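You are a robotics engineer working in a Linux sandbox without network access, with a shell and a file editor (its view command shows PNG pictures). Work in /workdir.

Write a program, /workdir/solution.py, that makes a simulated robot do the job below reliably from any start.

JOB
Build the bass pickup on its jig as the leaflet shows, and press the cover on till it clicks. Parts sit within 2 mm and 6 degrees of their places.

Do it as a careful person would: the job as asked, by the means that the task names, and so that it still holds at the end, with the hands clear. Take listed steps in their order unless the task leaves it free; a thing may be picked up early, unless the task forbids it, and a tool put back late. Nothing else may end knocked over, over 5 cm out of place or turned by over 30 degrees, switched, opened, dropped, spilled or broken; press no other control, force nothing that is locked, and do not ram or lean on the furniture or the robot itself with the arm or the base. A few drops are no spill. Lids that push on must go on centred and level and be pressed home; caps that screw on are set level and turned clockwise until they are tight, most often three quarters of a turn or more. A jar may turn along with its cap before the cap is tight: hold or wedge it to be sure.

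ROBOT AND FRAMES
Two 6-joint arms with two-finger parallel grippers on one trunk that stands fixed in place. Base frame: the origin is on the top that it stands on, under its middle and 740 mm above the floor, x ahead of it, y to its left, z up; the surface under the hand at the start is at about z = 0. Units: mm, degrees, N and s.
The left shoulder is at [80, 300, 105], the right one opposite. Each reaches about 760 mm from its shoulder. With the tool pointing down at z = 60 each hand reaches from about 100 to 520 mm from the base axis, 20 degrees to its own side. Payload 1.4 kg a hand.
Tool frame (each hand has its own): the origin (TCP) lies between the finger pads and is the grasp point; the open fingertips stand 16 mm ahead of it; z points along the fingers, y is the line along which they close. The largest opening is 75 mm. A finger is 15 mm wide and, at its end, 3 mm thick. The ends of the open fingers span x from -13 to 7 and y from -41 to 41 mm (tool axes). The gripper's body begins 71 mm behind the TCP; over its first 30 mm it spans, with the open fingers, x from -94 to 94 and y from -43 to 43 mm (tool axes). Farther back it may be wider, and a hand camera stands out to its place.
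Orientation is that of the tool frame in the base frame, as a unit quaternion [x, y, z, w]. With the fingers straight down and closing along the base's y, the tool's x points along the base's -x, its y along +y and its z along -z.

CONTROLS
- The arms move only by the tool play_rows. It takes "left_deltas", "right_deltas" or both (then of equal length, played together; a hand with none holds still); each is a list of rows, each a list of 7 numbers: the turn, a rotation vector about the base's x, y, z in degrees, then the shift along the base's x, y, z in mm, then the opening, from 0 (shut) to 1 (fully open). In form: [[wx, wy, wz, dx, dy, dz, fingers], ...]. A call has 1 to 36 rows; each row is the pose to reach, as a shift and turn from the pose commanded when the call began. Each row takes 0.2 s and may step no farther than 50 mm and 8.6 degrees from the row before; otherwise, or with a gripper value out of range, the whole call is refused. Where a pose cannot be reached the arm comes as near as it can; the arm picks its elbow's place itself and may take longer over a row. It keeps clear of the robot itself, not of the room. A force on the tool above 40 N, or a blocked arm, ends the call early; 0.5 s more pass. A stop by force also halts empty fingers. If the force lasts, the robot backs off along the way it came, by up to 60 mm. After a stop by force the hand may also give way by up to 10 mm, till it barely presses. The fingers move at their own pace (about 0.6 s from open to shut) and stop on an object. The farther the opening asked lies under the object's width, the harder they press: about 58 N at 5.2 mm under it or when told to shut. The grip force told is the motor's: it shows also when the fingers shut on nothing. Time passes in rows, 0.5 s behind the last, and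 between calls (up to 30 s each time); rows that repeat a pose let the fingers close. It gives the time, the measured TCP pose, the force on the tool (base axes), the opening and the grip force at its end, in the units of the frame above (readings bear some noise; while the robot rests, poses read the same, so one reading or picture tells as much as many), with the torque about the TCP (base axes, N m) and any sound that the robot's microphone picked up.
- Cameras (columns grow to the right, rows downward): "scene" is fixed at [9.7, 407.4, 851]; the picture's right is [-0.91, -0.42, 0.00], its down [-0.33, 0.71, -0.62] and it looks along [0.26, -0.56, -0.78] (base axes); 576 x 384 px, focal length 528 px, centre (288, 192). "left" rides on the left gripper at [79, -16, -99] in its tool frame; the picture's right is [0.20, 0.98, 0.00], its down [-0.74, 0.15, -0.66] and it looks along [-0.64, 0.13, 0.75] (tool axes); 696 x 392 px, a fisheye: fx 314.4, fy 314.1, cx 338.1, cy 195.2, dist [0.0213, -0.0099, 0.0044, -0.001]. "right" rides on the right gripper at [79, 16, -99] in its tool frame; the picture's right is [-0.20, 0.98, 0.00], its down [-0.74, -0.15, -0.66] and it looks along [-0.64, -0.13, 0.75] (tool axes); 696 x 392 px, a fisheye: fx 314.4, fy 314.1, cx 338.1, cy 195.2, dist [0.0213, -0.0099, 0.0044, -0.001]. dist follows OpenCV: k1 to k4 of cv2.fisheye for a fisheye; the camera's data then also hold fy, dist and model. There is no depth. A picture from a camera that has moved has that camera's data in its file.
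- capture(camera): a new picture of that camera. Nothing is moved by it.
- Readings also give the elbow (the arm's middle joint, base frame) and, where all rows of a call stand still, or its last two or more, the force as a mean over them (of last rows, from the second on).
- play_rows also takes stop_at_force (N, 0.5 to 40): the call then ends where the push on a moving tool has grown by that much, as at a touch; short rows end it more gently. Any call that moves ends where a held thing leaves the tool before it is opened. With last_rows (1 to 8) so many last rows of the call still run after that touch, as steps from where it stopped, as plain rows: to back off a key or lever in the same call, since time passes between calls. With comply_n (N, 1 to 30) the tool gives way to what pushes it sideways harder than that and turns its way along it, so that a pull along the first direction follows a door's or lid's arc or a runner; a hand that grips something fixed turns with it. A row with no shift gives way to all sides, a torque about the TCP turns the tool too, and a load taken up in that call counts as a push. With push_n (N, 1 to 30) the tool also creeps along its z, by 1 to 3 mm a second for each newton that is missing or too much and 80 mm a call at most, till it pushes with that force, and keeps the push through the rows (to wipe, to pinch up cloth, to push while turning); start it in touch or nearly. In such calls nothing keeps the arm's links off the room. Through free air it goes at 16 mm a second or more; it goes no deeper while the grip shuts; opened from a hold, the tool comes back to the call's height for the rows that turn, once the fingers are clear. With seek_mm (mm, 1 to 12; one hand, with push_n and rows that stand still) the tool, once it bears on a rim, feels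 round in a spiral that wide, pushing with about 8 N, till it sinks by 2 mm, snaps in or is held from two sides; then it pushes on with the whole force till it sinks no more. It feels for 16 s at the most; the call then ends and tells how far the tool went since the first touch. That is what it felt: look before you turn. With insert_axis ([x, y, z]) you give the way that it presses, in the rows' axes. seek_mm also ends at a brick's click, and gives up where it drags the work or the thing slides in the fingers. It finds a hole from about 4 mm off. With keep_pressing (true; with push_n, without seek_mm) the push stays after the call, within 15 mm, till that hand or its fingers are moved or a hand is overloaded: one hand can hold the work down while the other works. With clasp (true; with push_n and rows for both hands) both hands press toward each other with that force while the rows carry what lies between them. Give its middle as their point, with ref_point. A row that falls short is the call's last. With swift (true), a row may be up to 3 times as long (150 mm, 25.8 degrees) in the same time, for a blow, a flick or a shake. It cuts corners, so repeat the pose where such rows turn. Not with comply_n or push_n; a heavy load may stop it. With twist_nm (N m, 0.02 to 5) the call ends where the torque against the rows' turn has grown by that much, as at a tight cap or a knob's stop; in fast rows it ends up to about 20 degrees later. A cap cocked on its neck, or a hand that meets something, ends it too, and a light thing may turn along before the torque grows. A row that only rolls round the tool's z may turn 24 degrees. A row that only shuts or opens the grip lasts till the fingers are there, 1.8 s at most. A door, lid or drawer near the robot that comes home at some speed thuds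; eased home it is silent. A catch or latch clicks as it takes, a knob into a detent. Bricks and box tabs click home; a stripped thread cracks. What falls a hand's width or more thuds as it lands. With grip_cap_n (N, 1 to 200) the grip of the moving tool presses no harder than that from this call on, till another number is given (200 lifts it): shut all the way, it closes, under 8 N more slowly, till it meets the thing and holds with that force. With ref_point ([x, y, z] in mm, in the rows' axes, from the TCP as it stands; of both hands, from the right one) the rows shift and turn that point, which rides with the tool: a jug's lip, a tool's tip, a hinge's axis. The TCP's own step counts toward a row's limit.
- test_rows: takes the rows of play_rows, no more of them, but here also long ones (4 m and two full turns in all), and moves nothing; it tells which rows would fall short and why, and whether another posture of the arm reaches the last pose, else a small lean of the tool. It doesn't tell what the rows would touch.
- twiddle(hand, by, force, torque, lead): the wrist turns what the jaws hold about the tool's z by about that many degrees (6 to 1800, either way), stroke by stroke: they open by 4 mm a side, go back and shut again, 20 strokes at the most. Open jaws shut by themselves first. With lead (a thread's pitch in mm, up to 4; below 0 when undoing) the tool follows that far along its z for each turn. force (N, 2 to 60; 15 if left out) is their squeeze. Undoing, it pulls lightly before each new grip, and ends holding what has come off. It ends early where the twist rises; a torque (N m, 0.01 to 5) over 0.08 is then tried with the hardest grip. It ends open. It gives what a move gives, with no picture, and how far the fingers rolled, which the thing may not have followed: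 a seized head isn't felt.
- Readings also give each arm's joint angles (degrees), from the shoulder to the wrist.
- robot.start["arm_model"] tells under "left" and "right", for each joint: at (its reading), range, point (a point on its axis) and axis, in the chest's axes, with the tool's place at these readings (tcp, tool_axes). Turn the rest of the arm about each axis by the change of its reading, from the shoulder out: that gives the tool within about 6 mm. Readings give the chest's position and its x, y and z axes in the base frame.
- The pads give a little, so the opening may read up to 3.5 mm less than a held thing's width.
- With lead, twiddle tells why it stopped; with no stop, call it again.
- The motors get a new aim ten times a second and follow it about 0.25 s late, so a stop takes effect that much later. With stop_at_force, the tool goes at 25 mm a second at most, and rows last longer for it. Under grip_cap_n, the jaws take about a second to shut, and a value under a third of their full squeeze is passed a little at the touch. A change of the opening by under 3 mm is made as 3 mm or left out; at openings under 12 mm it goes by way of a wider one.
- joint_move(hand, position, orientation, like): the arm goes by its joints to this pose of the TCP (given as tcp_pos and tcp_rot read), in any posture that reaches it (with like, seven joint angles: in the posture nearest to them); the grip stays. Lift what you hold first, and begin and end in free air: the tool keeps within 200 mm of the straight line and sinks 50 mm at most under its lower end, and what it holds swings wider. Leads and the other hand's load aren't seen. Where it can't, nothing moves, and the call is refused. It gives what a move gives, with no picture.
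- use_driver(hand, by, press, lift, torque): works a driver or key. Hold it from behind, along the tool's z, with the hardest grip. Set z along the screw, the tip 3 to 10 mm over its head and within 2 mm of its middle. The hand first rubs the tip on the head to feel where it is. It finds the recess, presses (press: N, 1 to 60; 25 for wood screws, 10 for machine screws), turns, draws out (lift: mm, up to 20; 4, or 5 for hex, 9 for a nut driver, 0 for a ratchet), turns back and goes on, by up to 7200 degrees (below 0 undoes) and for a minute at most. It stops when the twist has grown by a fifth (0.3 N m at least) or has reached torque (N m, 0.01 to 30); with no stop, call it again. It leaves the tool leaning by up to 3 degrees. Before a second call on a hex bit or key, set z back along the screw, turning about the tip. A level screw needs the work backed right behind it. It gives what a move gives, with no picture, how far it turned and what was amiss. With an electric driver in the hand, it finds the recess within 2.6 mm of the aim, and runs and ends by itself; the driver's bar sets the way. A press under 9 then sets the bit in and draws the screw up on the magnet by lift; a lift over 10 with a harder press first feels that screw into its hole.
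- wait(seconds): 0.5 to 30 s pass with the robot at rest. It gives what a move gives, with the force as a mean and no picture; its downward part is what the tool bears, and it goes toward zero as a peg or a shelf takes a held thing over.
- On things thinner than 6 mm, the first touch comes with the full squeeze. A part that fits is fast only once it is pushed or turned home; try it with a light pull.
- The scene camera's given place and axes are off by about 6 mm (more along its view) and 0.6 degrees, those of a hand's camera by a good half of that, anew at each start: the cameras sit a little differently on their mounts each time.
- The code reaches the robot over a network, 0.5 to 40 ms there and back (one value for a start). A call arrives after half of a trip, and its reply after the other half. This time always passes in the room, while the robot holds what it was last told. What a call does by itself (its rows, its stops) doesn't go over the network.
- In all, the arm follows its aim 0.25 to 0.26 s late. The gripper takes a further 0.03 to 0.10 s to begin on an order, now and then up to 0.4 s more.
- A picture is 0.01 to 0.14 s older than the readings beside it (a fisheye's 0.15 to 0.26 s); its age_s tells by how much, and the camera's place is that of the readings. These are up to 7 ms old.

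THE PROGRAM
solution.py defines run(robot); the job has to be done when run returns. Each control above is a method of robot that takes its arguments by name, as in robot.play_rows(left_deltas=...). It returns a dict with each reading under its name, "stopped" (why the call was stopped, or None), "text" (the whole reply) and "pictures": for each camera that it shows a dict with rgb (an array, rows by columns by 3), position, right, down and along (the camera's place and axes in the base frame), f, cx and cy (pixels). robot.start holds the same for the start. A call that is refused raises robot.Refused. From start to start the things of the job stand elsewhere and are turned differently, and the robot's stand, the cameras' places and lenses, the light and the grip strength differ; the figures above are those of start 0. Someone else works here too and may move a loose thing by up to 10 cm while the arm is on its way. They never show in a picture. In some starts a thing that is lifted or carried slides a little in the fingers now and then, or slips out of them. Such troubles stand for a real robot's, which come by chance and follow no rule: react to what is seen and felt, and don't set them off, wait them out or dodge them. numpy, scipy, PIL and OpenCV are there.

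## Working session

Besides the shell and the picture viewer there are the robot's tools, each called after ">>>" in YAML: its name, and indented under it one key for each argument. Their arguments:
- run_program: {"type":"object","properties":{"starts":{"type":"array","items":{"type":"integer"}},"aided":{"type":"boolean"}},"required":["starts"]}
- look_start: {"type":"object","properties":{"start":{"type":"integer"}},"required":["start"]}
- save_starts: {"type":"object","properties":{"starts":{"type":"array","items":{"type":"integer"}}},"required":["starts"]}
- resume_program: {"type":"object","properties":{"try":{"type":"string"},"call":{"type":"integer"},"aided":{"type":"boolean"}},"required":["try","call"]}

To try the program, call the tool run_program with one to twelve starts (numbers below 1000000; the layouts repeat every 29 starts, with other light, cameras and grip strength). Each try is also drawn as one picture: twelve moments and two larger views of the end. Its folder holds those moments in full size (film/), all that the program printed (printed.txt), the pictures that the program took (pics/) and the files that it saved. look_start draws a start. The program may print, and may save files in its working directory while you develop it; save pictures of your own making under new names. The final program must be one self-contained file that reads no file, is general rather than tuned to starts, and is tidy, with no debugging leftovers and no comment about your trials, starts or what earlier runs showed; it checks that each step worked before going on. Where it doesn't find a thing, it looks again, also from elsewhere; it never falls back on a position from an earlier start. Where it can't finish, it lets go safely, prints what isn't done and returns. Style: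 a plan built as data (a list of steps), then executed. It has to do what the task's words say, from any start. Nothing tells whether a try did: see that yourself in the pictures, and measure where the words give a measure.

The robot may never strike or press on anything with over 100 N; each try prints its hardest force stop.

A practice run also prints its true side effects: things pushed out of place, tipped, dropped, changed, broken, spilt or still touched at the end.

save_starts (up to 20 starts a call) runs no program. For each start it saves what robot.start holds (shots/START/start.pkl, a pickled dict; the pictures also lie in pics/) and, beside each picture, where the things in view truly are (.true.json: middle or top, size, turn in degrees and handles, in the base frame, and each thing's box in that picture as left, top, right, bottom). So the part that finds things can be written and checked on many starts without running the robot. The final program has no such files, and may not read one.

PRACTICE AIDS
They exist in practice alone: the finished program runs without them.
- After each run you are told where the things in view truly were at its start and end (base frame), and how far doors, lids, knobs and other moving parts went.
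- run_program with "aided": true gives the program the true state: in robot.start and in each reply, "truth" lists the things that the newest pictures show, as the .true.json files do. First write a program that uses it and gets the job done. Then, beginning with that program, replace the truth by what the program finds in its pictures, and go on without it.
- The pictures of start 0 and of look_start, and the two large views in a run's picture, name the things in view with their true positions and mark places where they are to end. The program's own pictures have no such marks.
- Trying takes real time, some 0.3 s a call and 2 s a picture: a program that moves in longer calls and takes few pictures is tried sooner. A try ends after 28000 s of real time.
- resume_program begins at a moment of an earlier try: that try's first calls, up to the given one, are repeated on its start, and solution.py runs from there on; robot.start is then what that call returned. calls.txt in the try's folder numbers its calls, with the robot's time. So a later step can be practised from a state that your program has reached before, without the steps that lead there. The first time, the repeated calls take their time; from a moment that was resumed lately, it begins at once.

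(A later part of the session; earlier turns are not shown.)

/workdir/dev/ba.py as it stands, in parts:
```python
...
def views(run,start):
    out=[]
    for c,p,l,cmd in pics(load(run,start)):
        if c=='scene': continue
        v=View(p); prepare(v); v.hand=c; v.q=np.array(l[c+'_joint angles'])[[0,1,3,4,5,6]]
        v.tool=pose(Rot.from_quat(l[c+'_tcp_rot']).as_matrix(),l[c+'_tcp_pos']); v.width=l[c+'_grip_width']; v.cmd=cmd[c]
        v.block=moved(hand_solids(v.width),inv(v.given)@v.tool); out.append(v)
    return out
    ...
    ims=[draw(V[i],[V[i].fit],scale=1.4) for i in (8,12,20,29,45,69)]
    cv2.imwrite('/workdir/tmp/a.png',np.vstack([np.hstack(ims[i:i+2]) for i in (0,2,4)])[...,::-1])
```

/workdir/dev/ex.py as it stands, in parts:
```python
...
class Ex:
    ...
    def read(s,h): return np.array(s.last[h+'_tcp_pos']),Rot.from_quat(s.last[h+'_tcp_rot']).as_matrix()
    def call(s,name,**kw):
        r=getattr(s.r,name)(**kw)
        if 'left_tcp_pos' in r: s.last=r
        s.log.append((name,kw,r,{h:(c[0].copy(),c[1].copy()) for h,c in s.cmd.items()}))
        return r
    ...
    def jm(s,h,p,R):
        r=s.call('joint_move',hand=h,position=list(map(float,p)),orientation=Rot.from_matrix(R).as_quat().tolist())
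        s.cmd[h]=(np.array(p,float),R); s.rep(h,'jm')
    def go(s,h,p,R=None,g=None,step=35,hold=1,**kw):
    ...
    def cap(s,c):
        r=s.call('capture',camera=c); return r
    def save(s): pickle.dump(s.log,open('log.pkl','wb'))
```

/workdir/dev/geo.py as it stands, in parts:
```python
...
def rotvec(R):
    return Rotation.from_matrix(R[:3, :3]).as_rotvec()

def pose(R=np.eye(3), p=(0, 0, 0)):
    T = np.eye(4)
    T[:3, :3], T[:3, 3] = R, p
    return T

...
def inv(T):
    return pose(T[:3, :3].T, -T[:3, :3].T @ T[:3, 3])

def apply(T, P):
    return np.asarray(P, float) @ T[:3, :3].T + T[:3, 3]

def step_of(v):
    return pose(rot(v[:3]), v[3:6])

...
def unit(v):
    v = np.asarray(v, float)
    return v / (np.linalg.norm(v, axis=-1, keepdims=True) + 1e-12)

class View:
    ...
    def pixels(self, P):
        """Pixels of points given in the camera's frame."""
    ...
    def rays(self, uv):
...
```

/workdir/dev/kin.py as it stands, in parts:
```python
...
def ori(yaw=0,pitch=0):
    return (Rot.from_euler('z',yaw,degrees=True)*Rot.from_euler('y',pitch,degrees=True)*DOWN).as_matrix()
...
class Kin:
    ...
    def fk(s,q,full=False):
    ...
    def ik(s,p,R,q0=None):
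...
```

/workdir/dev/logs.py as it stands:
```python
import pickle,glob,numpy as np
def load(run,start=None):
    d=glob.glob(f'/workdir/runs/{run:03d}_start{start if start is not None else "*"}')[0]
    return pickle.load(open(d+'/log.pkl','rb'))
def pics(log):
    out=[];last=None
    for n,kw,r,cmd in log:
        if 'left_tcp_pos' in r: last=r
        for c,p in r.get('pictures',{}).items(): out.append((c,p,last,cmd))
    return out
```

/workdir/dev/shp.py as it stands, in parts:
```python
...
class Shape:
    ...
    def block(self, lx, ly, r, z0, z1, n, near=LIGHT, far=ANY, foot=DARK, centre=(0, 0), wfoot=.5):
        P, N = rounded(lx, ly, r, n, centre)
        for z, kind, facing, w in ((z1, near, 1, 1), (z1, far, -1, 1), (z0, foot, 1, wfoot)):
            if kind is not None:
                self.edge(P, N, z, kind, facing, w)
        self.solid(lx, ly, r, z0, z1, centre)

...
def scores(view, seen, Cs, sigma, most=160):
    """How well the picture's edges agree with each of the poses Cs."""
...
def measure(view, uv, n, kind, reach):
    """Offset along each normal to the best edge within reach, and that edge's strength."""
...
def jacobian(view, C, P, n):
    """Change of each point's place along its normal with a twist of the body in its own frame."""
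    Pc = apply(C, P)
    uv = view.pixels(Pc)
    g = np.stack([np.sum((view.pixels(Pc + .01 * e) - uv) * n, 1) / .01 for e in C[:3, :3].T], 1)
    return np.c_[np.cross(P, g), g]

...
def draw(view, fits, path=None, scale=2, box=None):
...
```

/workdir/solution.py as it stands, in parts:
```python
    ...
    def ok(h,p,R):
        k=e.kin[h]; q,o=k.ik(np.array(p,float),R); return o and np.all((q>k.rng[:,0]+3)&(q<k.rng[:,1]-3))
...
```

```bash
cd /workdir; cat > tmp/c.py <<'E'
import sys; sys.path.insert(0,'dev')
from geo import *; from kin import Kin; import pickle
np.set_printoptions(precision=2,suppress=True,linewidth=190)
from scipy.optimize import least_squares
cams=pickle.load(open('tmp/cams.pkl','rb'))
for s in (3,32,61):
  for h in ('right','left'):
    k=Kin(pickle.load(open('shots/3/start.pkl','rb')),h)
    rec=[r for r in cams[s] if r['hand']==h]
    M=inv(rec[0]['tool'])@rec[0]['given']
    E=[];Js=[];G=[];S=[];prev=None
    for r in rec:
        true=r['T']@inv(M); t=r['tool']
        e=np.r_[np.degrees(rotvec(true[:3,:3]@t[:3,:3].T)),true[:3,3]-t[:3,3]]; E.append(e)
        p,R,P,A=k.fk(r['q'],True)
        J=np.vstack([A.T,np.cross(A,p-P).T*np.pi/180]); Js.append(J)
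        # gravity torque: masses at the elbow, wrist, hand
        pts=[(P[2],.9,2),(P[3],.7,3),(P[4],.4,4),(p-R[:,2]*100,.8,6)]
        g=np.array([sum(np.cross(x-P[j],[0,0,-9.81*m])@A[j]/1000 for x,m,n in pts if j<n) for j in range(6)]); G.append(g)
        d=np.zeros(6) if prev is None else r['q']-prev; S.append(np.where(np.abs(d)>.5,np.sign(d),0)); prev=r['q']
    E=np.array(E); print(s,h,'mean',E.mean(0),'sd',E.std(0))
    def fit(blocks,name):
        rows=[]
        for r,J,g,sg in zip(rec,Js,G,S):
            R=r['tool'][:3,:3]; Z=np.zeros((3,3)); p=r['tool'][:3,3]-k.pt[0]
            sk=np.array([[0,p[2],-p[1]],[-p[2],0,p[0]],[p[1],-p[0],0]])*np.pi/180
            B=dict(off=J,mount=np.block([[R,Z],[Z,R]]),grav=(J*g)[:,1:5],back=J*sg,base=np.block([[np.eye(3),Z],[sk,np.eye(3)]]),scale=J*(r['q']-[0,20,100,60,90,0])/57)
            rows.append(np.hstack([B[b] for b in blocks]))
        A=np.vstack(rows); W=np.tile([4,4,4,1,1,1],len(rec)); b=E.ravel()
        x=np.linalg.solve((A*W[:,None]).T@(A*W[:,None])+.01*np.eye(A.shape[1]),(A*W[:,None]).T@(b*W)); res=(b-A@x).reshape(-1,6)
        print('   ',name,res.std(0),x)
    fit(['off','mount'],'om  '); fit(['off','mount','grav'],'omg '); fit(['off','mount','grav','back'],'omgb');fit(['off','mount','grav','back','base'],'+bas');fit(['off','mount','grav','back','scale'],'+sca')
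E
python3 tmp/c.py
```

```text
3 right mean [-0.78  2.33  0.05  2.13 -8.02 -6.74] sd [1.21 0.24 0.35 1.93 3.86 2.69]
    om   [0.24 0.33 0.17 1.5  2.75 1.56] [-1.68  1.01  0.4   1.17 -1.61  0.21 -0.08 -0.25 -1.72 -2.21 -0.22 -0.63]
    omg  [0.29 0.14 0.17 1.14 2.46 1.21] [-1.69  0.5  -6.88  1.91 -1.5  -2.53 -0.19 -0.09  1.02 -1.4   2.26  3.51  0.04  1.39  0.55  0.05]
    omgb [0.28 0.13 0.16 1.05 2.41 1.21] [-1.68  0.55 -6.33  1.85 -1.5  -3.19 -0.19 -0.18  1.67 -1.51  2.79  2.9   0.05  1.28  0.79 -0.16 -0.11 -0.03  0.03  0.13 -0.09  0.  ]
    +bas [0.09 0.09 0.09 0.3  0.33 0.19] [-1.06 -0.38  0.75  2.32 -2.28 -0.79  0.04 -0.06  0.38 -0.86  1.01  1.71  0.05 -0.1   0.68  0.37 -0.11 -0.02 -0.02 -0.04 -0.07 -0.01 -0.37 -0.79  0.4  10.61 -2.84 -5.62]
    +sca [0.25 0.16 0.3  1.06 1.75 1.17] [-1.22  6.55 -9.63  1.79 -1.47 -3.14 -0.22 -0.27  1.68 -1.34  2.59  2.23 -0.77  1.95  0.96 -0.25 -0.09 -0.04  0.05  0.1  -0.06  0.02 -0.52  4.83 -0.42  0.36 -0.41 -0.08]
3 left mean [-0.8  -2.77 -1.35 -5.37 -5.65 -1.67] sd [0.69 0.4  0.13 2.49 3.22 1.64]
    om   [0.33 0.23 0.15 1.12 2.85 1.91] [ 1.46 -1.15  2.27 -3.53  0.86  0.62 -0.14 -0.44  0.63  5.16 -1.05 -3.55]
    omg  [0.39 0.16 0.15 1.08 2.89 1.28] [ 1.47 -2.29  4.53 -3.29  0.85  0.98 -0.18 -0.16  0.99  6.32 -0.75 -1.8   0.16 -0.55  0.99  1.44]
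    omgb [0.39 0.15 0.13 1.09 2.89 1.29] [ 1.46 -2.2   4.51 -3.3   0.85  0.81 -0.19 -0.23  0.83  6.16 -0.87 -2.01  0.15 -0.54  0.89  1.28 -0.04  0.   -0.02 -0.03 -0.06 -0.02]
    +bas [0.07 0.07 0.1  0.27 0.37 0.21] [ -0.24   0.     0.7   -2.63   0.47  -1.21   0.25  -0.15   0.02   4.51  -0.96  -0.35   0.06  -0.13   0.64   0.76  -0.1   -0.02  -0.02  -0.02  -0.07  -0.03   0.22  -0.89  -0.38 -10.08  -1.71
  -1.12]
    +sca [0.33 0.21 0.33 1.31 1.88 1.29] [  0.8  -11.82  10.49  -3.88   0.81   0.16  -0.22   0.43   0.28   7.29  -1.74  -1.65   1.47  -1.77   3.07   2.63  -0.09   0.03   0.01  -0.02  -0.11  -0.06   0.89  -8.57   0.14   1.63   1.59
   0.08]
32 right mean [-0.9   2.13 -0.38 -0.11 -8.27 -2.92] sd [1.15 0.25 0.32 1.6  4.58 3.08]
    om   [0.22 0.32 0.2  1.44 2.69 1.53] [-1.72  1.07  0.27  1.29 -1.59  1.02  0.23 -0.46 -2.2  -0.27  0.87 -4.69]
    omg  [0.29 0.12 0.19 1.09 2.38 1.15] [-1.72  0.38 -7.63  2.   -1.46 -1.13  0.1  -0.24 -0.04  0.68  2.97 -0.56  0.06  1.52  0.46  0.33]
    omgb [0.27 0.12 0.18 1.02 2.29 1.15] [-1.71  0.36 -6.89  1.92 -1.47 -0.49  0.11 -0.3  -0.68  0.62  2.48 -1.16  0.08  1.38  0.69  0.18 -0.12 -0.03  0.06  0.14 -0.08 -0.  ]
    +bas [0.08 0.07 0.11 0.31 0.4  0.2 ] [-0.17 -0.34  0.25  2.25 -2.23  0.38  0.33 -0.19 -0.49  1.25  1.84 -2.23  0.05  0.    0.59  0.69 -0.11 -0.02 -0.03 -0.04 -0.05 -0.02 -0.38 -0.74 -0.56 10.16 -2.82 -4.76]
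    +sca [0.25 0.15 0.3  0.99 1.68 1.11] [ -1.3    6.65 -10.58   1.81  -1.44  -0.61   0.07  -0.32  -0.51   1.     2.47  -1.91  -0.78   2.13   0.68   0.27  -0.1   -0.04   0.08   0.12  -0.06   0.01  -0.47   4.98  -0.58   0.12  -0.15
  -0.08]
32 left mean [-0.82 -2.28 -0.82  3.4  -9.97 -2.96] sd [0.7  0.34 0.15 3.64 5.65 3.02]
    om   [0.35 0.19 0.18 1.05 3.1  1.67] [ 1.4  -0.99  2.25 -3.57  0.84  2.79  0.13 -0.01  2.28 -6.8   1.31 -1.24]
    omg  [0.4  0.13 0.18 0.96 3.1  1.21] [ 1.4  -2.    3.42 -3.34  0.84  0.69  0.08  0.34  0.21 -5.48 -0.29  0.75  0.13 -0.32  0.84  1.71]
    omgb [0.41 0.12 0.15 0.98 3.09 1.22] [ 1.4  -2.03  3.59 -3.36  0.83  0.06  0.08  0.26 -0.43 -5.7  -0.71  0.47  0.14 -0.35  0.79  1.63 -0.07 -0.04 -0.02 -0.01 -0.08 -0.06]
    +bas [0.12 0.07 0.11 0.3  0.35 0.27] [  0.56   0.11  -0.98  -2.75   0.53  -0.98   0.51   0.43  -0.34  -7.42  -0.14   3.63   0.07   0.22   0.53   1.13  -0.11  -0.03  -0.02  -0.04  -0.06  -0.04   0.17  -0.86   0.39 -10.55  -1.38
   0.34]
    +sca [0.35 0.18 0.34 1.33 1.83 1.26] [ 0.69 -9.52  8.12 -3.84  0.77  0.03  0.04  0.78 -0.37 -5.26 -1.05  0.6   1.15 -1.25  2.28  2.48 -0.13  0.02  0.05  0.02 -0.16 -0.11  1.02 -7.07 -0.41  0.8   1.55  0.12]
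61 right mean [ -1.16   2.45  -0.5    2.14 -11.15  -8.25] sd [1.21 0.31 0.32 2.92 4.   3.05]
    om   [0.21 0.35 0.18 1.52 2.63 1.59] [-1.72  1.    0.58  1.05 -1.6  -0.5   0.27  0.11 -0.56  0.21 -2.79 -0.22]
    omg  [0.3  0.16 0.18 1.08 2.38 1.23] [-1.73  0.45 -6.17  1.85 -1.5   0.61  0.18  0.3  -1.67  1.23 -3.28  4.33  0.05  1.25  0.74  0.26]
    omgb [0.27 0.17 0.17 1.07 2.28 1.22] [-1.74  0.7  -5.87  1.83 -1.52  0.45  0.21  0.22 -1.53  1.36 -3.18  3.73  0.03  1.18  0.94  0.05 -0.11  0.08  0.14  0.19 -0.1  -0.03]
    +bas [0.07 0.09 0.1  0.3  0.33 0.16] [-0.75 -0.51  0.88  2.39 -2.31 -0.46  0.38  0.27  0.45  1.37 -2.46  2.42  0.06 -0.13  0.65  0.18 -0.1  -0.    0.   -0.02 -0.07 -0.03 -0.47 -0.78 -0.02 10.2  -2.71 -6.09]
    +sca [0.24 0.18 0.31 0.94 1.71 1.21] [-1.29  4.78 -8.15  1.47 -1.48  0.13  0.15  0.39 -1.14  2.12 -3.02  2.9  -0.53  1.66  1.51  0.68 -0.08  0.08  0.16  0.16 -0.09 -0.02 -0.5   3.29 -0.37  0.71  0.26 -0.07]
61 left mean [-1.08 -2.48 -0.91 -3.17 -4.57 -4.98] sd [0.69 0.4  0.12 2.4  3.07 1.64]
    om   [0.35 0.2  0.16 1.07 3.12 1.76] [ 1.44 -1.05  2.3  -3.61  0.84  1.04  0.24 -0.31  0.57  3.95  2.11 -0.51]
    omg  [0.39 0.15 0.15 1.02 3.14 1.24] [ 1.44 -2.06  4.3  -3.34  0.83  0.8   0.2  -0.02  0.34  5.2   1.96  1.53  0.13 -0.51  1.01  1.54]
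    omgb [0.39 0.14 0.13 1.04 3.12 1.25] [ 1.44 -2.    4.32 -3.34  0.83  0.59  0.2  -0.1   0.12  4.95  1.83  1.33  0.13 -0.5   0.93  1.37 -0.04 -0.01 -0.03 -0.02 -0.08 -0.02]
    +bas [0.13 0.11 0.08 0.22 0.34 0.28] [  0.02   0.25  -0.41  -2.82   0.51  -0.83   0.62   0.09  -0.13   3.44   2.06   3.66   0.06   0.1    0.57   1.04  -0.11  -0.02  -0.01  -0.02  -0.04  -0.01   0.13  -0.89  -0.15 -10.67  -1.28
  -0.02]
    +sca [0.35 0.2  0.34 1.33 1.89 1.27] [ 0.68 -7.98  8.05 -3.81  0.76  0.88  0.15  0.52  0.5   6.02  1.73  1.96  0.93 -1.27  2.63  2.53 -0.11  0.01  0.01 -0.03 -0.1  -0.06  1.04 -5.34 -0.13  1.26  1.57  0.1 ]
```

```bash
cd /workdir; cat > tmp/a.py <<'E'
import sys; sys.path.insert(0,'dev')
from ba import *
V=[v for v in views(6,32) if v.hand=='left']
out=[]
for v in (V[0],V[3]):
    im=(255*(v.rgb/255.)**0.55).astype(np.uint8); s=3.2
    im=cv2.resize(im,None,fx=s,fy=s,interpolation=cv2.INTER_CUBIC)
    for x in range(0,696,20):
        for y in range(0,392,20):
            cv2.drawMarker(im,(int((x+.5)*s),int((y+.5)*s)),(255,0,255),0,3)
            if x%40==0 and y%40==0: cv2.putText(im,f'{x},{y}',(int((x+.5)*s),int((y+.5)*s)),0,.33,(255,0,0))
    out.append(im[int(130*s):,int(80*s):int(580*s)] if v is V[0] else im[int(130*s):,int(200*s):int(460*s)])
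    print(v.width, inv(v.tool)@v.given)
cv2.imwrite('tmp/a.png',out[0][...,::-1]);cv2.imwrite('tmp/b.png',out[1][...,::-1])
E
python3 tmp/a.py
```

```text
75.1 [[  0.2   -0.74  -0.64  79.27]
 [  0.98   0.15   0.13 -16.86]
 [ -0.    -0.66   0.76 -99.64]
 [  0.     0.     0.     1.  ]]
10.0 [[  0.2   -0.74  -0.64  79.2 ]
 [  0.98   0.15   0.14 -17.2 ]
 [ -0.    -0.66   0.75 -99.65]
 [  0.     0.     0.     1.  ]]
```

View /workdir/tmp/a.png

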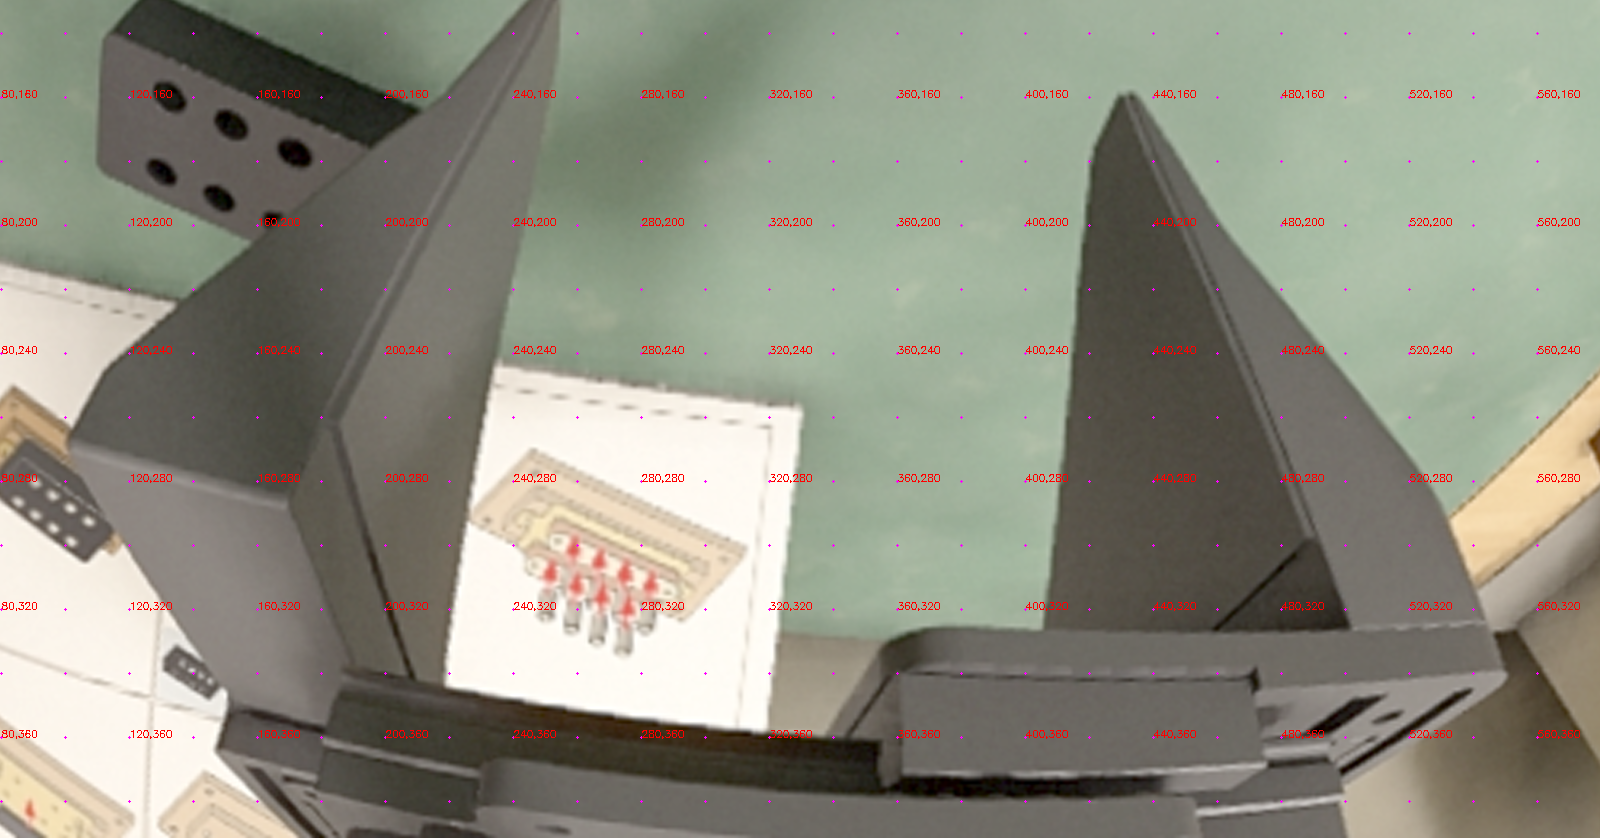

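View /workdir/tmp/b.png

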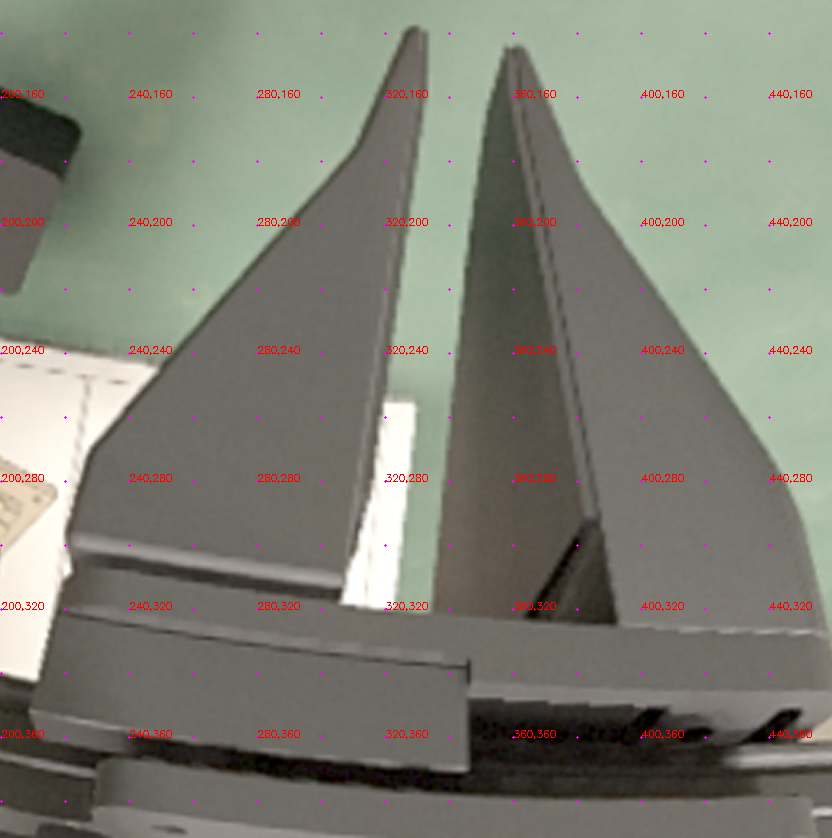

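```bash
cd /workdir; cat > dev/fing.py <<'E'
from ba import *
from scipy.optimize import least_squares
Vs={(s,h):[v for v in views(6,s) if v.hand==h][:12] for s in (3,32,61) for h in ('left','right')}
for L in Vs.values():
    for v in L: v.feat[...,:3]=255*(v.rgb/255)**2.0*3
v0,v1=Vs[32,'left'][0],Vs[32,'left'][3]
clicks=dict(A=[(v0,1,432.5,159),(v1,1,360.3,144.7),(v0,-1,252,128.5),(v1,-1,331.3,138.8)],B=[(v0,1,421.6,176.9),(v1,1,352.2,166)],
 D=[(v0,1,489.4,298.8),(v1,1,385,292.5),(v0,-1,184.7,262.8)],F=[(v0,1,459.7,200.3),(v1,1,382.2,187.8),(v0,-1,219,160.3),(v1,-1,311.6,176.9)],
 G=[(v0,1,527.5,282.2),(v1,1,446.9,281.6),(v0,-1,112.8,246.3),(v1,-1,228,272.2)],H=[(v0,-1,101.3,267.5),(v1,-1,222.5,297)])
def f(x,pr=False):
    r=[x[:3]/.006,x[3:6]/2.5]
    for i,(k,c) in enumerate(clicks.items()):
        p=x[6+3*i:9+3*i]
        for v,s,a,b in c:
            M=inv(v.tool)@v.given@step_of(x[:6])
            r.append(v.pixels(apply(inv(M),[p[0],s*(v.width/2+p[1]),p[2]]))-[a-.5,b-.5])
        if k in 'ABD': r.append([(p[1]-(.7 if k=='A' else 0))/.3])
        if k in 'AB': r.append([(p[2]-16)/.5])
    return np.concatenate(r)
s=least_squares(f,np.zeros(6+3*len(clicks))); print(s.x[:6],dict(zip(clicks,s.x[6:].reshape(-1,3))),np.abs(s.fun).max())
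E
python3 dev/fing.py
```

```text
[ 0.    0.01  0.01 -0.14 -5.45  5.91] {'A': array([16.46,  0.58, 15.75]), 'B': array([ 5.73,  0.22, 15.92]), 'D': array([ 19.33,   1.28, -52.9 ]), 'F': array([15.52,  6.76, -8.33]), 'G': array([ 10.78,  26.46, -44.78]), 'H': array([ 14.79,  25.18, -56.21])} 7.246095599027456
```

```bash
cd /workdir; cat > dev/fing.py <<'E'
from ba import *
Vs={(s,h):[v for v in views(6,s) if v.hand==h][:12] for s in (3,32,61) for h in ('left','right')}
for L in Vs.values():
    for v in L: v.feat[...,:3]=255*(v.rgb/255)**2.0*3
v0,v1=Vs[32,'left'][0],Vs[32,'left'][3]
clicks=dict(A=[(v0,1,432.5,159),(v1,1,360.3,144.7),(v0,-1,252,128.5),(v1,-1,331.3,138.8)],B=[(v0,1,421.6,176.9),(v1,1,352.2,166)],
 D=[(v0,1,489.4,298.8),(v1,1,385,292.5)],F=[(v0,1,459.7,200.3),(v1,1,382.2,187.8),(v0,-1,219,160.3),(v1,-1,311.6,176.9)],
 G=[(v0,1,527.5,282.2),(v1,1,446.9,281.6),(v0,-1,112.8,246.3),(v1,-1,228,272.2)],H=[(v0,-1,101.3,267.5),(v1,-1,222.5,297)])
for k,c in clicks.items():
    for s in (1,-1):
        A=np.zeros((3,3));b=np.zeros(3);L=[]
        for v,ss,x,y in c:
            if ss!=s: continue
            M=inv(v.tool)@v.given; d=M[:3,:3]@v.rays([x-.5,y-.5]); o=M[:3,3]-[0,s*v.width/2,0]
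            Pm=np.eye(3)-np.outer(d,d); A+=Pm;b+=Pm@o;L.append((Pm,o))
        if L: p=np.linalg.solve(A,b); print(k,s,p,[np.linalg.norm(Pm@(p-o)).round(2) for Pm,o in L])
E
python3 dev/fing.py
```

```text
A 1 [14.83  0.75  9.66] [np.float64(0.06), np.float64(0.06)]
A -1 [13.76 -1.17 11.17] [np.float64(0.39), np.float64(0.39)]
B 1 [ 3.4   0.14 10.71] [np.float64(0.41), np.float64(0.41)]
D 1 [ 14.64   3.35 -58.47] [np.float64(0.12), np.float64(0.12)]
F 1 [ 11.95   8.37 -12.45] [np.float64(0.19), np.float64(0.19)]
F -1 [ 13.47  -7.47 -14.25] [np.float64(0.47), np.float64(0.47)]
G 1 [ 12.47  24.08 -51.22] [np.float64(0.53), np.float64(0.53)]
G -1 [ 13.99 -25.76 -57.43] [np.float64(0.25), np.float64(0.25)]
H -1 [ 14.55 -25.44 -64.81] [np.float64(0.23), np.float64(0.23)]
```

```bash
cd /workdir; cat > dev/fing.py <<'E'
from ba import *
from scipy.optimize import least_squares
Vs={(s,h):[v for v in views(6,s) if v.hand==h][:16] for s in (3,32,61) for h in ('left','right')}
for L in Vs.values():
    for v in L: v.feat[...,:3]=255*(v.rgb/255)**2.0*4; v.M=inv(v.tool)@v.given
par=dict(ax=7,dx=7,du=0,bx=-4,cx=-24,cu=0,eu=2.2,ex=7,fx=6,fu=8,fz=-8.5,gx=6,gu=25,gz=-48,gz2=-52,bz=16)
names=[k for k in par if k not in('ax',)]
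def lines(p,w,eye):
    P=[];A=[];O=[];ok=[]
    for s in (1,-1):
        Av=[p['ax'],0,16];D=[p['dx'],p['du'],-45];B=[p['bx'],0,p['bz']];C=[p['cx'],p['cu'],-45];E=[p['ex'],p['eu'],16];F=[p['fx'],p['fu'],p['fz']];G=[p['gx'],p['gu'],p['gz'] if s>0 else p['gz2']]
        u=s*eye[1]-w/2
        for a,b,o,n,vis in ((Av,D,(0,-1,0),12,u>3),(B,C,(0,-1,0),12,u<-5),(Av,B,(0,-1,1),4,u<-15),(E,F,(0,1,0),7,1),(F,G,(0,1,0),10,1),(Av,E,(0,0,1),1,1)):
            a=np.array(a)*[1,s,1]+[0,s*w/2,0];b=np.array(b)*[1,s,1]+[0,s*w/2,0]
            for t in (np.linspace(.12,.88,n) if n>1 else [.5]):
                P.append(a+t*(b-a));A.append(unit(b-a));O.append(np.array(o)*[1,s,1]);ok.append(bool(vis) and (w>8 or o[1]>0))
    return np.array(P),np.array(A),np.array(O,float),np.array(ok)
def img(v,C,P,A,O):
    uv=v.pixels(apply(C,P));t=unit(v.pixels(apply(C,P+.2*A))-uv);n=np.c_[-t[:,1],t[:,0]];o=v.pixels(apply(C,P+.2*O))-uv
    return uv,n*np.where(np.sum(n*o,1)<0,-1,1)[:,None]
X={}
class S: pass
for k,L in Vs.items():
    v=L[0]; P,A,O,ok=lines(par,v.width,v.M[:3,3]); best=None
    se=S(); se.P=P[ok];se.kind=np.full(ok.sum(),DARK);se.w=np.ones(ok.sum());se.image=lambda view,C:img(view,C,P[ok],A[ok],O[ok])
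    ts=np.array(list(itertools.product(np.arange(-10,10.1,1),repeat=3)))
    sc=scores(v,se,np.array([inv(v.M)@pose(p=t) for t in ts]),2); X[k]=np.r_[0,0,0,ts[sc.argmax()]]
print(X)
for reach in (6,6,5,4,3,2,2,1.5,1.5):
    nx=len(names)+36; H=np.zeros((nx,nx));b=np.zeros(nx);rs=[]
    for i,(k,L) in enumerate(Vs.items()):
        for j,v in enumerate(L):
            C=inv(L[0].M)@step_of(X[k]); eye=inv(C)[:3,3]; P,A,O,ok=lines(par,v.width,eye); uv,n=img(v,C,P,A,O)
            off,st=measure(v,uv,n,np.full(len(P),DARK),reach); w=ok*st**2/(st**2+9)/(1+(off/(.3*reach))**2)*(1 if 0<j<5 else .2)
            Jc=jacobian(v,C,P,n); J=np.zeros((len(P),nx)); J[:,len(names)+6*i:len(names)+6*i+6]=Jc
            for m,nm in enumerate(names):
                q=dict(par);q[nm]+=.01;J[:,m]=np.sum((lines(q,v.width,eye)[0]-P)*Jc[:,3:],1)/.01
            H+=J.T@(J*w[:,None]);b+=J.T@(w*off);rs+=list(np.abs(off[ok]))
            v.fit=dict(C=C,seen=S(),good=((np.abs(off)<.7)&(st>2))[ok]); v.fit['seen'].P=P[ok]
    pw=np.r_[np.full(len(names),.02),np.tile([1/.008**2]*3+[1/25]*3,6)]; pb=np.r_[np.zeros(len(names)),-np.concatenate(list(X.values()))]*pw
    x=np.linalg.solve(H+np.diag(pw),b+pb)
    for m,nm in enumerate(names): par[nm]+=x[m]
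    for i,k in enumerate(Vs): X[k]=X[k]+x[len(names)+6*i:len(names)+6*i+6]
print(np.median(rs),{k:round(float(v),2) for k,v in par.items()})
for k in X: print(k,np.degrees(X[k][:3]),X[k][3:])
ims=[draw(Vs[k][j],[Vs[k][j].fit],scale=2,box=(110,110,470,282)) for k,j in (((32,'left'),0),((32,'left'),3),((3,'right'),1),((3,'right'),2))]
cv2.imwrite('/workdir/tmp/a.png',np.vstack([np.hstack(ims[i:i+2]) for i in (0,2)])[...,::-1])
E
time python3 dev/fing.py
```

```text
{(3, 'left'): array([ 0.,  0.,  0., -6.,  1.,  2.]), (3, 'right'): array([ 0.,  0.,  0.,  0., -2., -2.]), (32, 'left'): array([ 0.,  0.,  0.,  7.,  0., -3.]), (32, 'right'): array([ 0.,  0.,  0., -2., -3.,  1.]), (61, 'left'): array([ 0.,  0.,  0., -5., -2., -3.]), (61, 'right'): array([ 0.,  0.,  0., -3.,  2., -2.])}
0.13813014413603217 {'ax': 7.0, 'dx': 0.4, 'du': 1.67, 'bx': -8.17, 'cx': -57.17, 'cu': 2.54, 'eu': 2.93, 'ex': 7.36, 'fx': 7.62, 'fu': 7.68, 'fz': -11.86, 'gx': 7.79, 'gu': 23.45, 'gz': -50.19, 'gz2': -50.08, 'bz': 13.54}
(3, 'left') [-0.27  0.16 -0.4 ] [-5.28  0.71 -0.43]
(3, 'right') [0.14 0.06 0.41] [-0.32 -0.66 -2.28]
(32, 'left') [-0.47 -0.22  0.17] [ 6.73  0.05 -3.69]
(32, 'right') [-0.18  0.23  0.07] [-2.39 -2.14  1.85]
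(61, 'left') [-0.63  0.04  0.09] [-4.24 -2.   -4.39]
(61, 'right') [-0.25 -0.29 -0.04] [-2.62  2.59 -3.74]
real	0m18.853s
user	0m17.917s
sys	0m1.615s
```

View /workdir/tmp/a.png

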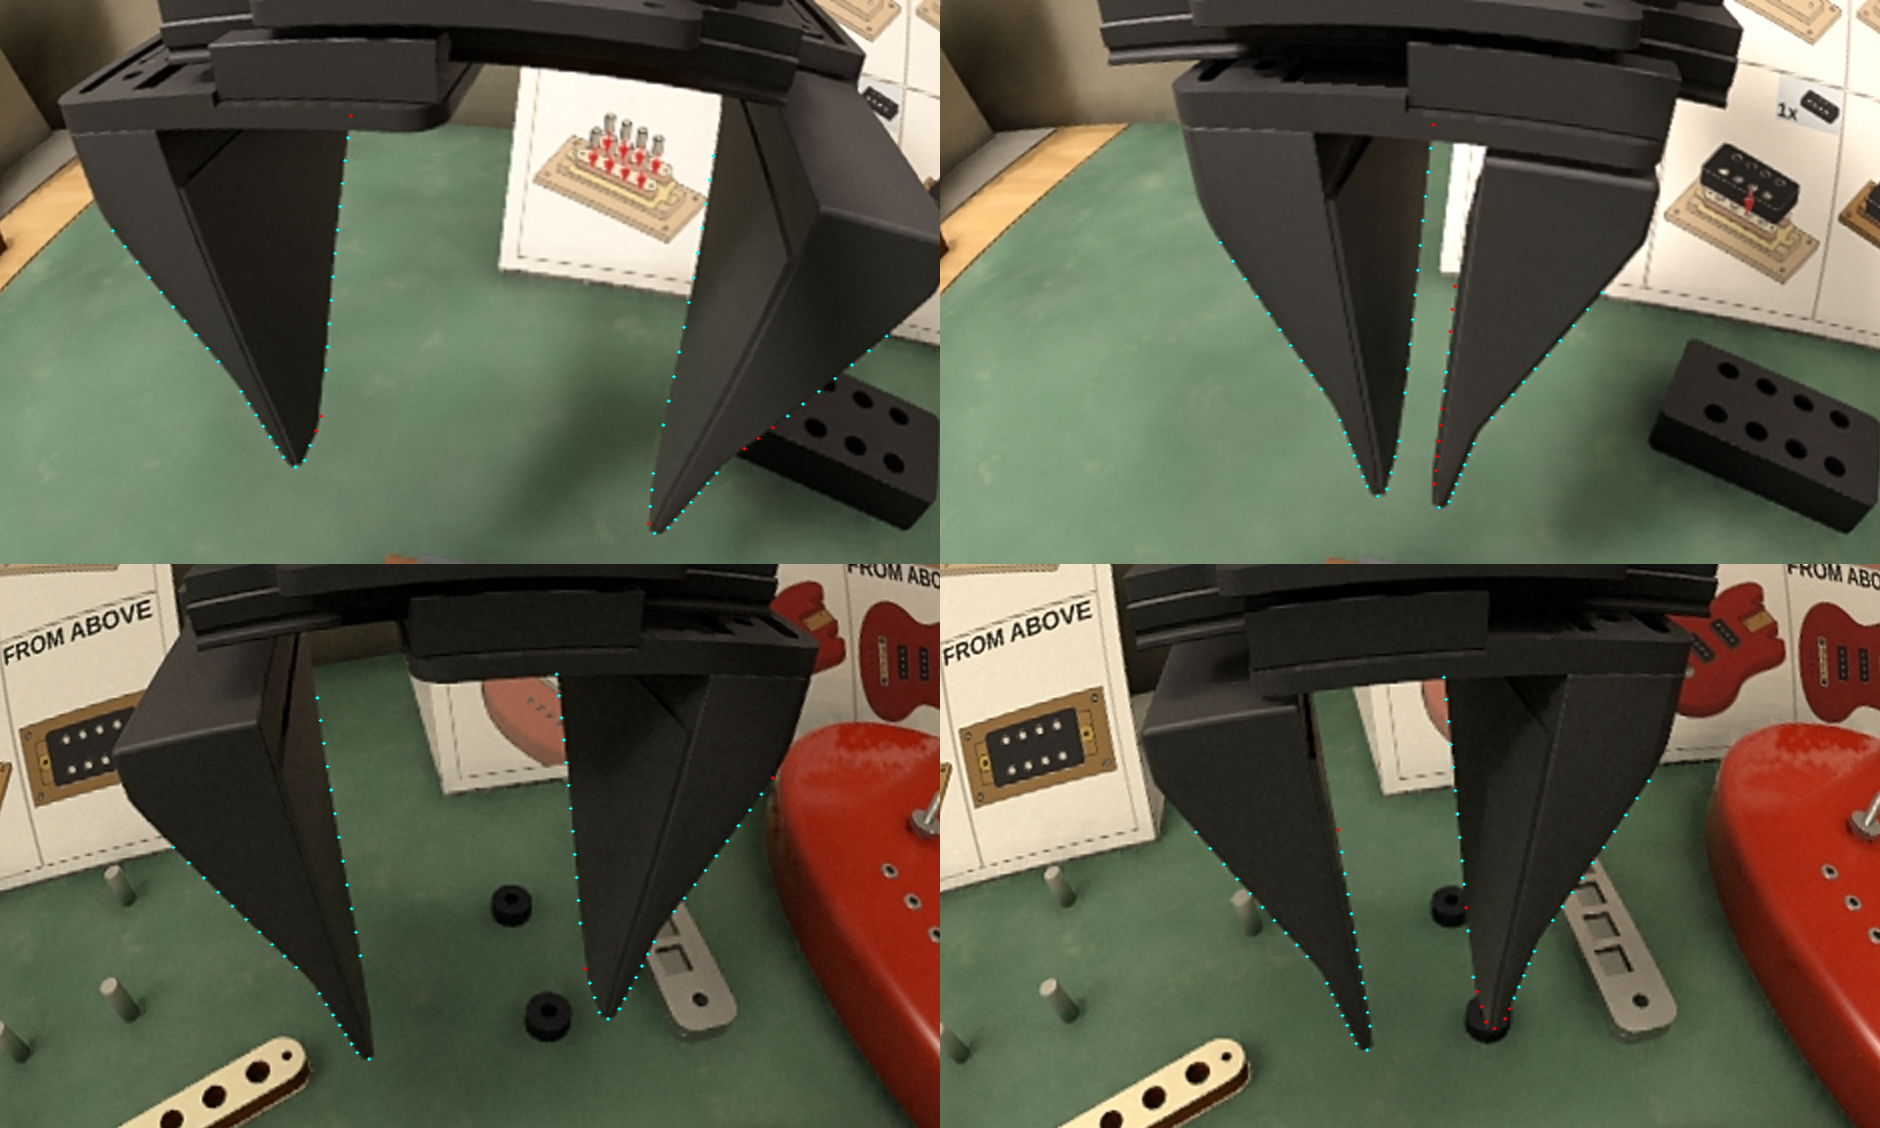

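```bash
cd /workdir; cat > solution.py <<'E'
import sys; sys.path.insert(0,'/workdir/dev')
from ex import *
def run(robot):
    e=Ex(robot); h='left'; k=e.kin[h]
    rng=np.random.default_rng(1)
    def rows_to(qs,g):
        p0,R0=e.cmd[h]; rows=[]
        for q in qs:
            p,R=k.fk(q); rows.append([*map(float,np.degrees(Rot.from_matrix(R@R0.T).as_rotvec())),*map(float,p-p0),g])
        e.cmd[h]=(p,R); return e.call('play_rows',left_deltas=rows)
    def qerr(tag):
        p,R=e.read(h); q,_=k.ik(p,R); qc,_=k.ik(*e.cmd[h]); print('Q',tag,q-qc,p-e.cmd[h][0])
    e.rep=lambda *a:None
    try:
        e.jm(h,[330,250,100],ori(-30,0)); e.go(h,[320,60,70],ori(-90,0),hold=2); qerr('start')
        q0,_=k.ik(*e.cmd[h])
        # slow ramps in all joints together
        for s in (1,-1,1,-1):
            q=k.ik(*e.cmd[h])[0]
            rows_to([q+s*2*i/6 for i in range(1,7)]+[q+s*2],1); qerr(f'ramp{s}')
        for i in range(16):
            rows_to([k.ik(*e.cmd[h])[0]+.08]*2,1); qerr('small')
        for trial in range(9):
            tgt=q0+rng.uniform(-1,1,6); n=(8,14,24)[trial%3]
            rows_to([tgt+(-1)**i*.7*(1-i/n) for i in range(n+1) for _ in range(1)]+[tgt],1); qerr(f'dither{n}')
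        for trial in range(4):
            tgt=q0+rng.uniform(-1,1,6); n=12
            rows_to([tgt+(-1)**i*.6*(1-i/n) for i in range(n+1) for _ in range(2)]+[tgt],1); qerr(f'slowdither')
        r=e.call('wait',seconds=3); qerr('wait')
        e.go(h,[300,180,50],ori(-60,0),g=0); e.go(h,[255,100,40],hold=2);  e.go(h,[275,100,22],hold=2); e.cap(h)
        for z in (20,18,17,16,15,14,12,10,8,6,4,10,16,20):
            r=e.go(h,[275,100,z],hold=3); e.cap(h); print('Z',z,e.read(h)[0],r['left_mean force'],r['stopped'])
        e.go(h,[275,100,30],hold=2)
        r=e.go(h,[275,100,0],step=2,hold=0,stop_at_force=4); print(r['text'][:330],r['stopped'])
        r=e.call('play_rows',left_deltas=[[0,0,0,0,0,0,0]]*3); print(e.read(h)[0],r['left_mean force'])
        r=e.call('play_rows',left_deltas=[[0,0,0,0,0,20,0]]*3); print(e.read(h)[0],r['left_mean force'])
        e.jm(h,[330,20,90],ori(0,0)); e.go(h,[330,20,90],g=1,hold=3)
        e.jm('right',[330,-170,110],ori(70,-35)); e.go('right',[330,-90,100],ori(90,-50),hold=2); e.cap('right');e.cap('scene')
    finally: e.save()
E
```

```text
(no output)
```

>>> run_program:
  starts: [3]
  aided: true

```text
start 3: the program ran to its end; ended at 124 s after 78 calls; force stops 0; side effects: none; picture: runs/007_start3/film.png
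truly, at the start (base frame, mm): brass base plate middle [215.0, 24.0, 9.0], turned 99.0 degrees; alnico bar middle [358.0, 235.0, 18.0], turned -90.0 degrees; wound coil middle [164.0, -171.0, 6.0], turned 55.0 degrees; wound coil middle [382.0, -147.0, 6.0], turned 113.0 degrees; pole piece middle [428.0, -49.0, 11.0], turned -61.0 degrees; pole piece middle [469.0, -196.0, 11.0], turned -49.0 degrees; pole piece middle [230.0, 141.0, 11.0], turned 121.0 degrees; pole piece middle [360.0, 155.0, 11.0], turned 42.0 degrees; pole piece middle [514.0, -95.0, 11.0], turned 54.0 degrees; pole piece middle [401.0, 22.0, 11.0], turned -26.0 degrees; pole piece middle [107.0, -17.0, 11.0], turned 74.0 degrees; pole piece middle [440.0, -109.0, 11.0], turned -63.0 degrees; pickup cover middle [459.0, 111.0, 11.0], turned 70.0 degrees; knurled post nut middle [398.0, -285.0, 5.0], turned 90.0 degrees; knurled post nut middle [458.0, -285.0, 5.0], turned 90.0 degrees; bridge bar middle [438.0, -345.0, 5.0], turned -90.0 degrees
truly, at the end (base frame, mm): brass base plate middle [215.0, 24.0, 9.0], turned 99.0 degrees; alnico bar middle [358.0, 235.0, 18.0], turned -90.0 degrees; wound coil middle [164.0, -171.0, 6.0], turned 55.0 degrees; wound coil middle [382.0, -147.0, 6.0], turned 113.0 degrees; pole piece middle [428.0, -49.0, 11.0], turned -61.0 degrees; pole piece middle [230.0, 141.0, 11.0], turned 121.0 degrees; pole piece middle [360.0, 155.0, 11.0], turned 42.0 degrees; pole piece middle [514.0, -95.0, 11.0], turned 54.0 degrees; pole piece middle [401.0, 22.0, 11.0], turned -26.0 degrees; pole piece middle [107.0, -17.0, 11.0], turned 74.0 degrees; pole piece middle [440.0, -109.0, 11.0], turned -63.0 degrees; pickup cover middle [459.0, 111.0, 11.0], turned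 70.0 degrees; brass saddle middle [318.0, -285.0, 8.0], turned -79.0 degrees; knurled post nut middle [398.0, -285.0, 5.0], turned 90.0 degrees; brass saddle middle [258.0, -285.0, 8.0], turned -99.0 degrees; brass saddle middle [318.0, -345.0, 8.0], turned -94.0 degrees
  0.83 -0.05]
Q small [-0.26 -0.22  0.17 -0.27 -0.29 -0.08] [0.78 0.24 0.27]
Q small [-0.21 -0.14  0.03 -0.2  -0.05  0.06] [1.22 0.25 0.49]
Q small [-0.15 -0.31  0.06 -0.41 -0.12 -0.04] [ 1.45 -0.84  1.11]
Q small [-0.21 -0.36 -0.02 -0.28 -0.11 -0.02] [ 1.68 -0.43  1.82]
Q dither8 [-0.12 -0.09  0.21 -0.19 -0.01 -0.28] [ 0.62  0.65 -0.4 ]
Q dither14 [-0.2   0.06 -0.05 -0.12 -0.22 -0.11] [ 0.93 -0.04 -0.35]
Q dither24 [-0.15 -0.01  0.23 -0.22  0.04 -0.13] [ 0.7   0.89 -0.92]
Q dither8 [-0.18  0.11 -0.09  0.05 -0.07 -0.12] [ 0.8   0.58 -0.29]
Q dither14 [-0.11 -0.09  0.22 -0.25  0.11 -0.12] [ 0.81  0.65 -0.39]
Q dither24 [-0.12  0.08 -0.11 -0.   -0.11 -0.11] [ 0.65 -0.04 -0.13]
Q dither8 [-0.1   0.18 -0.23  0.15 -0.14 -0.11] [ 0.46 -0.03 -0.15]
Q dither14 [-0.14  0.05 -0.12 -0.03 -0.03 -0.13] [1.06 0.06 0.18]
Q dither24 [-0.14  0.12 -0.05  0.04 -0.03  0.  ] [ 0.48  0.58 -0.51]
Q slowdither [-0.18  0.1   0.01  0.01  0.02 -0.09] [ 0.73  0.98 -0.56]
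Q slowdither [-0.1   0.04  0.15 -0.02  0.02 -0.04] [ 0.07  0.96 -0.8 ]
Q slowdither [-0.17  0.03 -0.12 -0.03 -0.05 -0.23] [1.25 0.18 0.24]
Q slowdither [-0.17  0.05 -0.17  0.04  0.06  0.1 ] [1.17 0.4  0.42]
Q wait [-0.11 -0.03 -0.05 -0.11  0.18  0.17] [1.17 0.3  0.42]
Z 20 [273.4 101.7  21.4] [-1.94, 1.35, 0.21] None
Z 18 [275.  100.4  20.3] [-0.99, 0.91, 0.86] None
Z 17 [275.4 100.3  19.6] [-0.09, -0.26, 1.04] None
Z 16 [275.7 100.1  18.9] [0.18, -0.3, 1.02] None
Z 15 [275.3 100.2  17.2] [-0.64, -0.15, 1.23] None
Z 14 [275.3 100.2  17.1] [-0.67, -0.14, 2.97] None
Z 12 [275.2 100.   17.1] [0.11, -0.23, 3.95] None
Z 10 [275.3 100.1  17. ] [0.29, -0.81, 5.79] None
Z 8 [275.2 100.   16.9] [0.47, -1.02, 6.68] None
Z 6 [275.4 100.2  16.9] [0.59, -1.87, 8.23] None
Z 4 [275.4 100.2  16.8] [1.1, -2.09, 9.92] None
Z 10 [275.5 100.3  17. ] [0.29, -1.02, 3.83] None
Z 16 [275.3 100.2  17.2] [-0.63, 0.38, -0.19] None
Z 20 [274.8 100.4  17.8] [-1.12, 0.75, -1.52] None
time: 115.4
left_tcp_pos: [276.2, 99.3, 17.1]
left_tcp_rot: [0.5, 0.866, -0.001, 0.005]
left_ft_force: [1.0, -1.1, 1.8]
left_torque: [0.02, 0.02, -0.01]
left_grip_width: 0.0
left_gripper_force: 44.9
left_joint angles: [45.1, 18.3, 0.0, 108.3, 52.9, 90.0, -14.9]
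left_elbow: [132.0, 227.1, 355.9]
right_tcp_pos: [398.4, -296.1, 117 stopped in row 10 (left hand): the force on the tool changed by as much as was asked; the commanded pose now lies on the row's line, as far along as the tool got
[275.6 100.3  17.6] [-1.25, 1.04, 0.11]
[275.4 100.5  34. ] [-0.5, 0.05, -2.54]
```

```bash
cd /workdir; head -20 runs/007_start3/printed.txt; ls runs/007_start3/pics | grep png | tail -3; python3 - <<'E'
import sys; sys.path.insert(0,'dev')
from logs import *; import cv2
P=pics(load(7)); im=P[-2][1]['rgb'][::-1,::-1]
cv2.imwrite('tmp/a.png',cv2.resize((255*(im/255.)**.6).astype(np.uint8),None,fx=2,fy=2,interpolation=cv2.INTER_CUBIC)[...,::-1])
for n,kw,r,c in load(7)[-4:-2]: print(r['stopped'],r['left_tcp_pos'],r['right_tcp_pos'],r['text'][-300:])
E
```

```text
Q start [-0.08 -0.28  0.21 -0.06 -0.11  0.24] [-0.5  0.6  0.7]
Q ramp1 [-0.28 -0.26 -0.19 -0.25 -0.33 -0.21] [ 2.   -1.07  1.61]
Q ramp-1 [ 0.17  0.69 -0.18  0.53  0.18  0.34] [-1.8  0.9 -2.9]
Q ramp1 [-0.14 -0.39 -0.07 -0.57 -0.2  -0.06] [ 2.1  -2.07  1.71]
Q ramp-1 [0.13 0.35 0.33 0.14 0.42 0.46] [-1.6  2.  -3. ]
Q small [ 0.02  0.21  0.3  -0.05  0.12  0.18] [-0.86  1.14 -2.32]
Q small [-0.01  0.24  0.12 -0.02  0.14  0.16] [-0.22  0.78 -1.75]
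Q small [-0.04  0.12  0.04 -0.07  0.06  0.12] [ 0.22  0.31 -0.88]
Q small [-0.05  0.08  0.14 -0.13  0.09  0.12] [ 0.16  0.55 -1.01]
Q small [-0.07 -0.02  0.16 -0.28  0.    0.1 ] [ 0.5  -0.02 -0.65]
Q small [-0.16 -0.06  0.11 -0.32 -0.08  0.01] [ 1.04 -0.09 -0.29]
Q small [-0.27 -0.22  0.18 -0.36 -0.17 -0.11] [1.38 0.33 0.26]
Q small [-0.1  -0.23 -0.07 -0.21 -0.03  0.07] [ 1.21 -0.64  1.41]
Q small [-0.17 -0.42  0.12 -0.45 -0.11 -0.01] [ 1.55 -0.62  1.55]
Q small [-0.15  0.03 -0.17  0.08 -0.02  0.03] [0.88 0.3  0.49]
Q small [-0.24 -0.03 -0.25 -0.02 -0.09 -0.07] [ 1.72 -0.08  1.02]
Q small [-0.34 -0.08  0.07 -0.08 -0.31 -0.16] [ 0.85  0.83 -0.05]
Q small [-0.26 -0.22  0.17 -0.27 -0.29 -0.08] [0.78 0.24 0.27]
Q small [-0.21 -0.14  0.03 -0.2  -0.05  0.06] [1.22 0.25 0.49]
Q small [-0.15 -0.31  0.06 -0.41 -0.12 -0.04] [ 1.45 -0.84  1.11]
086_left.png
097_right.png
098_scene.png
None [329.7, 19.4, 90.7] [331.2, -171.1, 108.9] orce: [3.8, -1.6, 2.7]
right_torque: [0.0, 0.11, 0.03]
right_grip_width: 74.9
right_gripper_force: 0.0
right_joint angles: [16.5, -7.9, 0.0, 117.9, 47.8, 63.0, -47.7]
right_elbow: [44.0, -305.0, 366.0]
chest position: [0.1, -0.0, 105.0]
chest axes: [[1.0, 0.0, 0.0], [0.0, 1.0, 0.0], [0.0, 0.0, 1.0]]
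None [329.8, 19.4, 90.7] [330.7, -91.6, 99.8] p_width: 74.9
right_gripper_force: 0.1
right_joint angles: [22.1, -0.8, 0.0, 118.4, 38.1, 44.9, -57.3]
right_elbow: [75.0, -294.0, 368.9]
right joints allow a turn about the tool's z of: [190.0, -60.0]
chest position: [0.1, -0.0, 105.0]
chest axes: [[1.0, 0.0, 0.0], [0.0, 1.0, 0.0], [0.0, 0.0, 1.0]]
```

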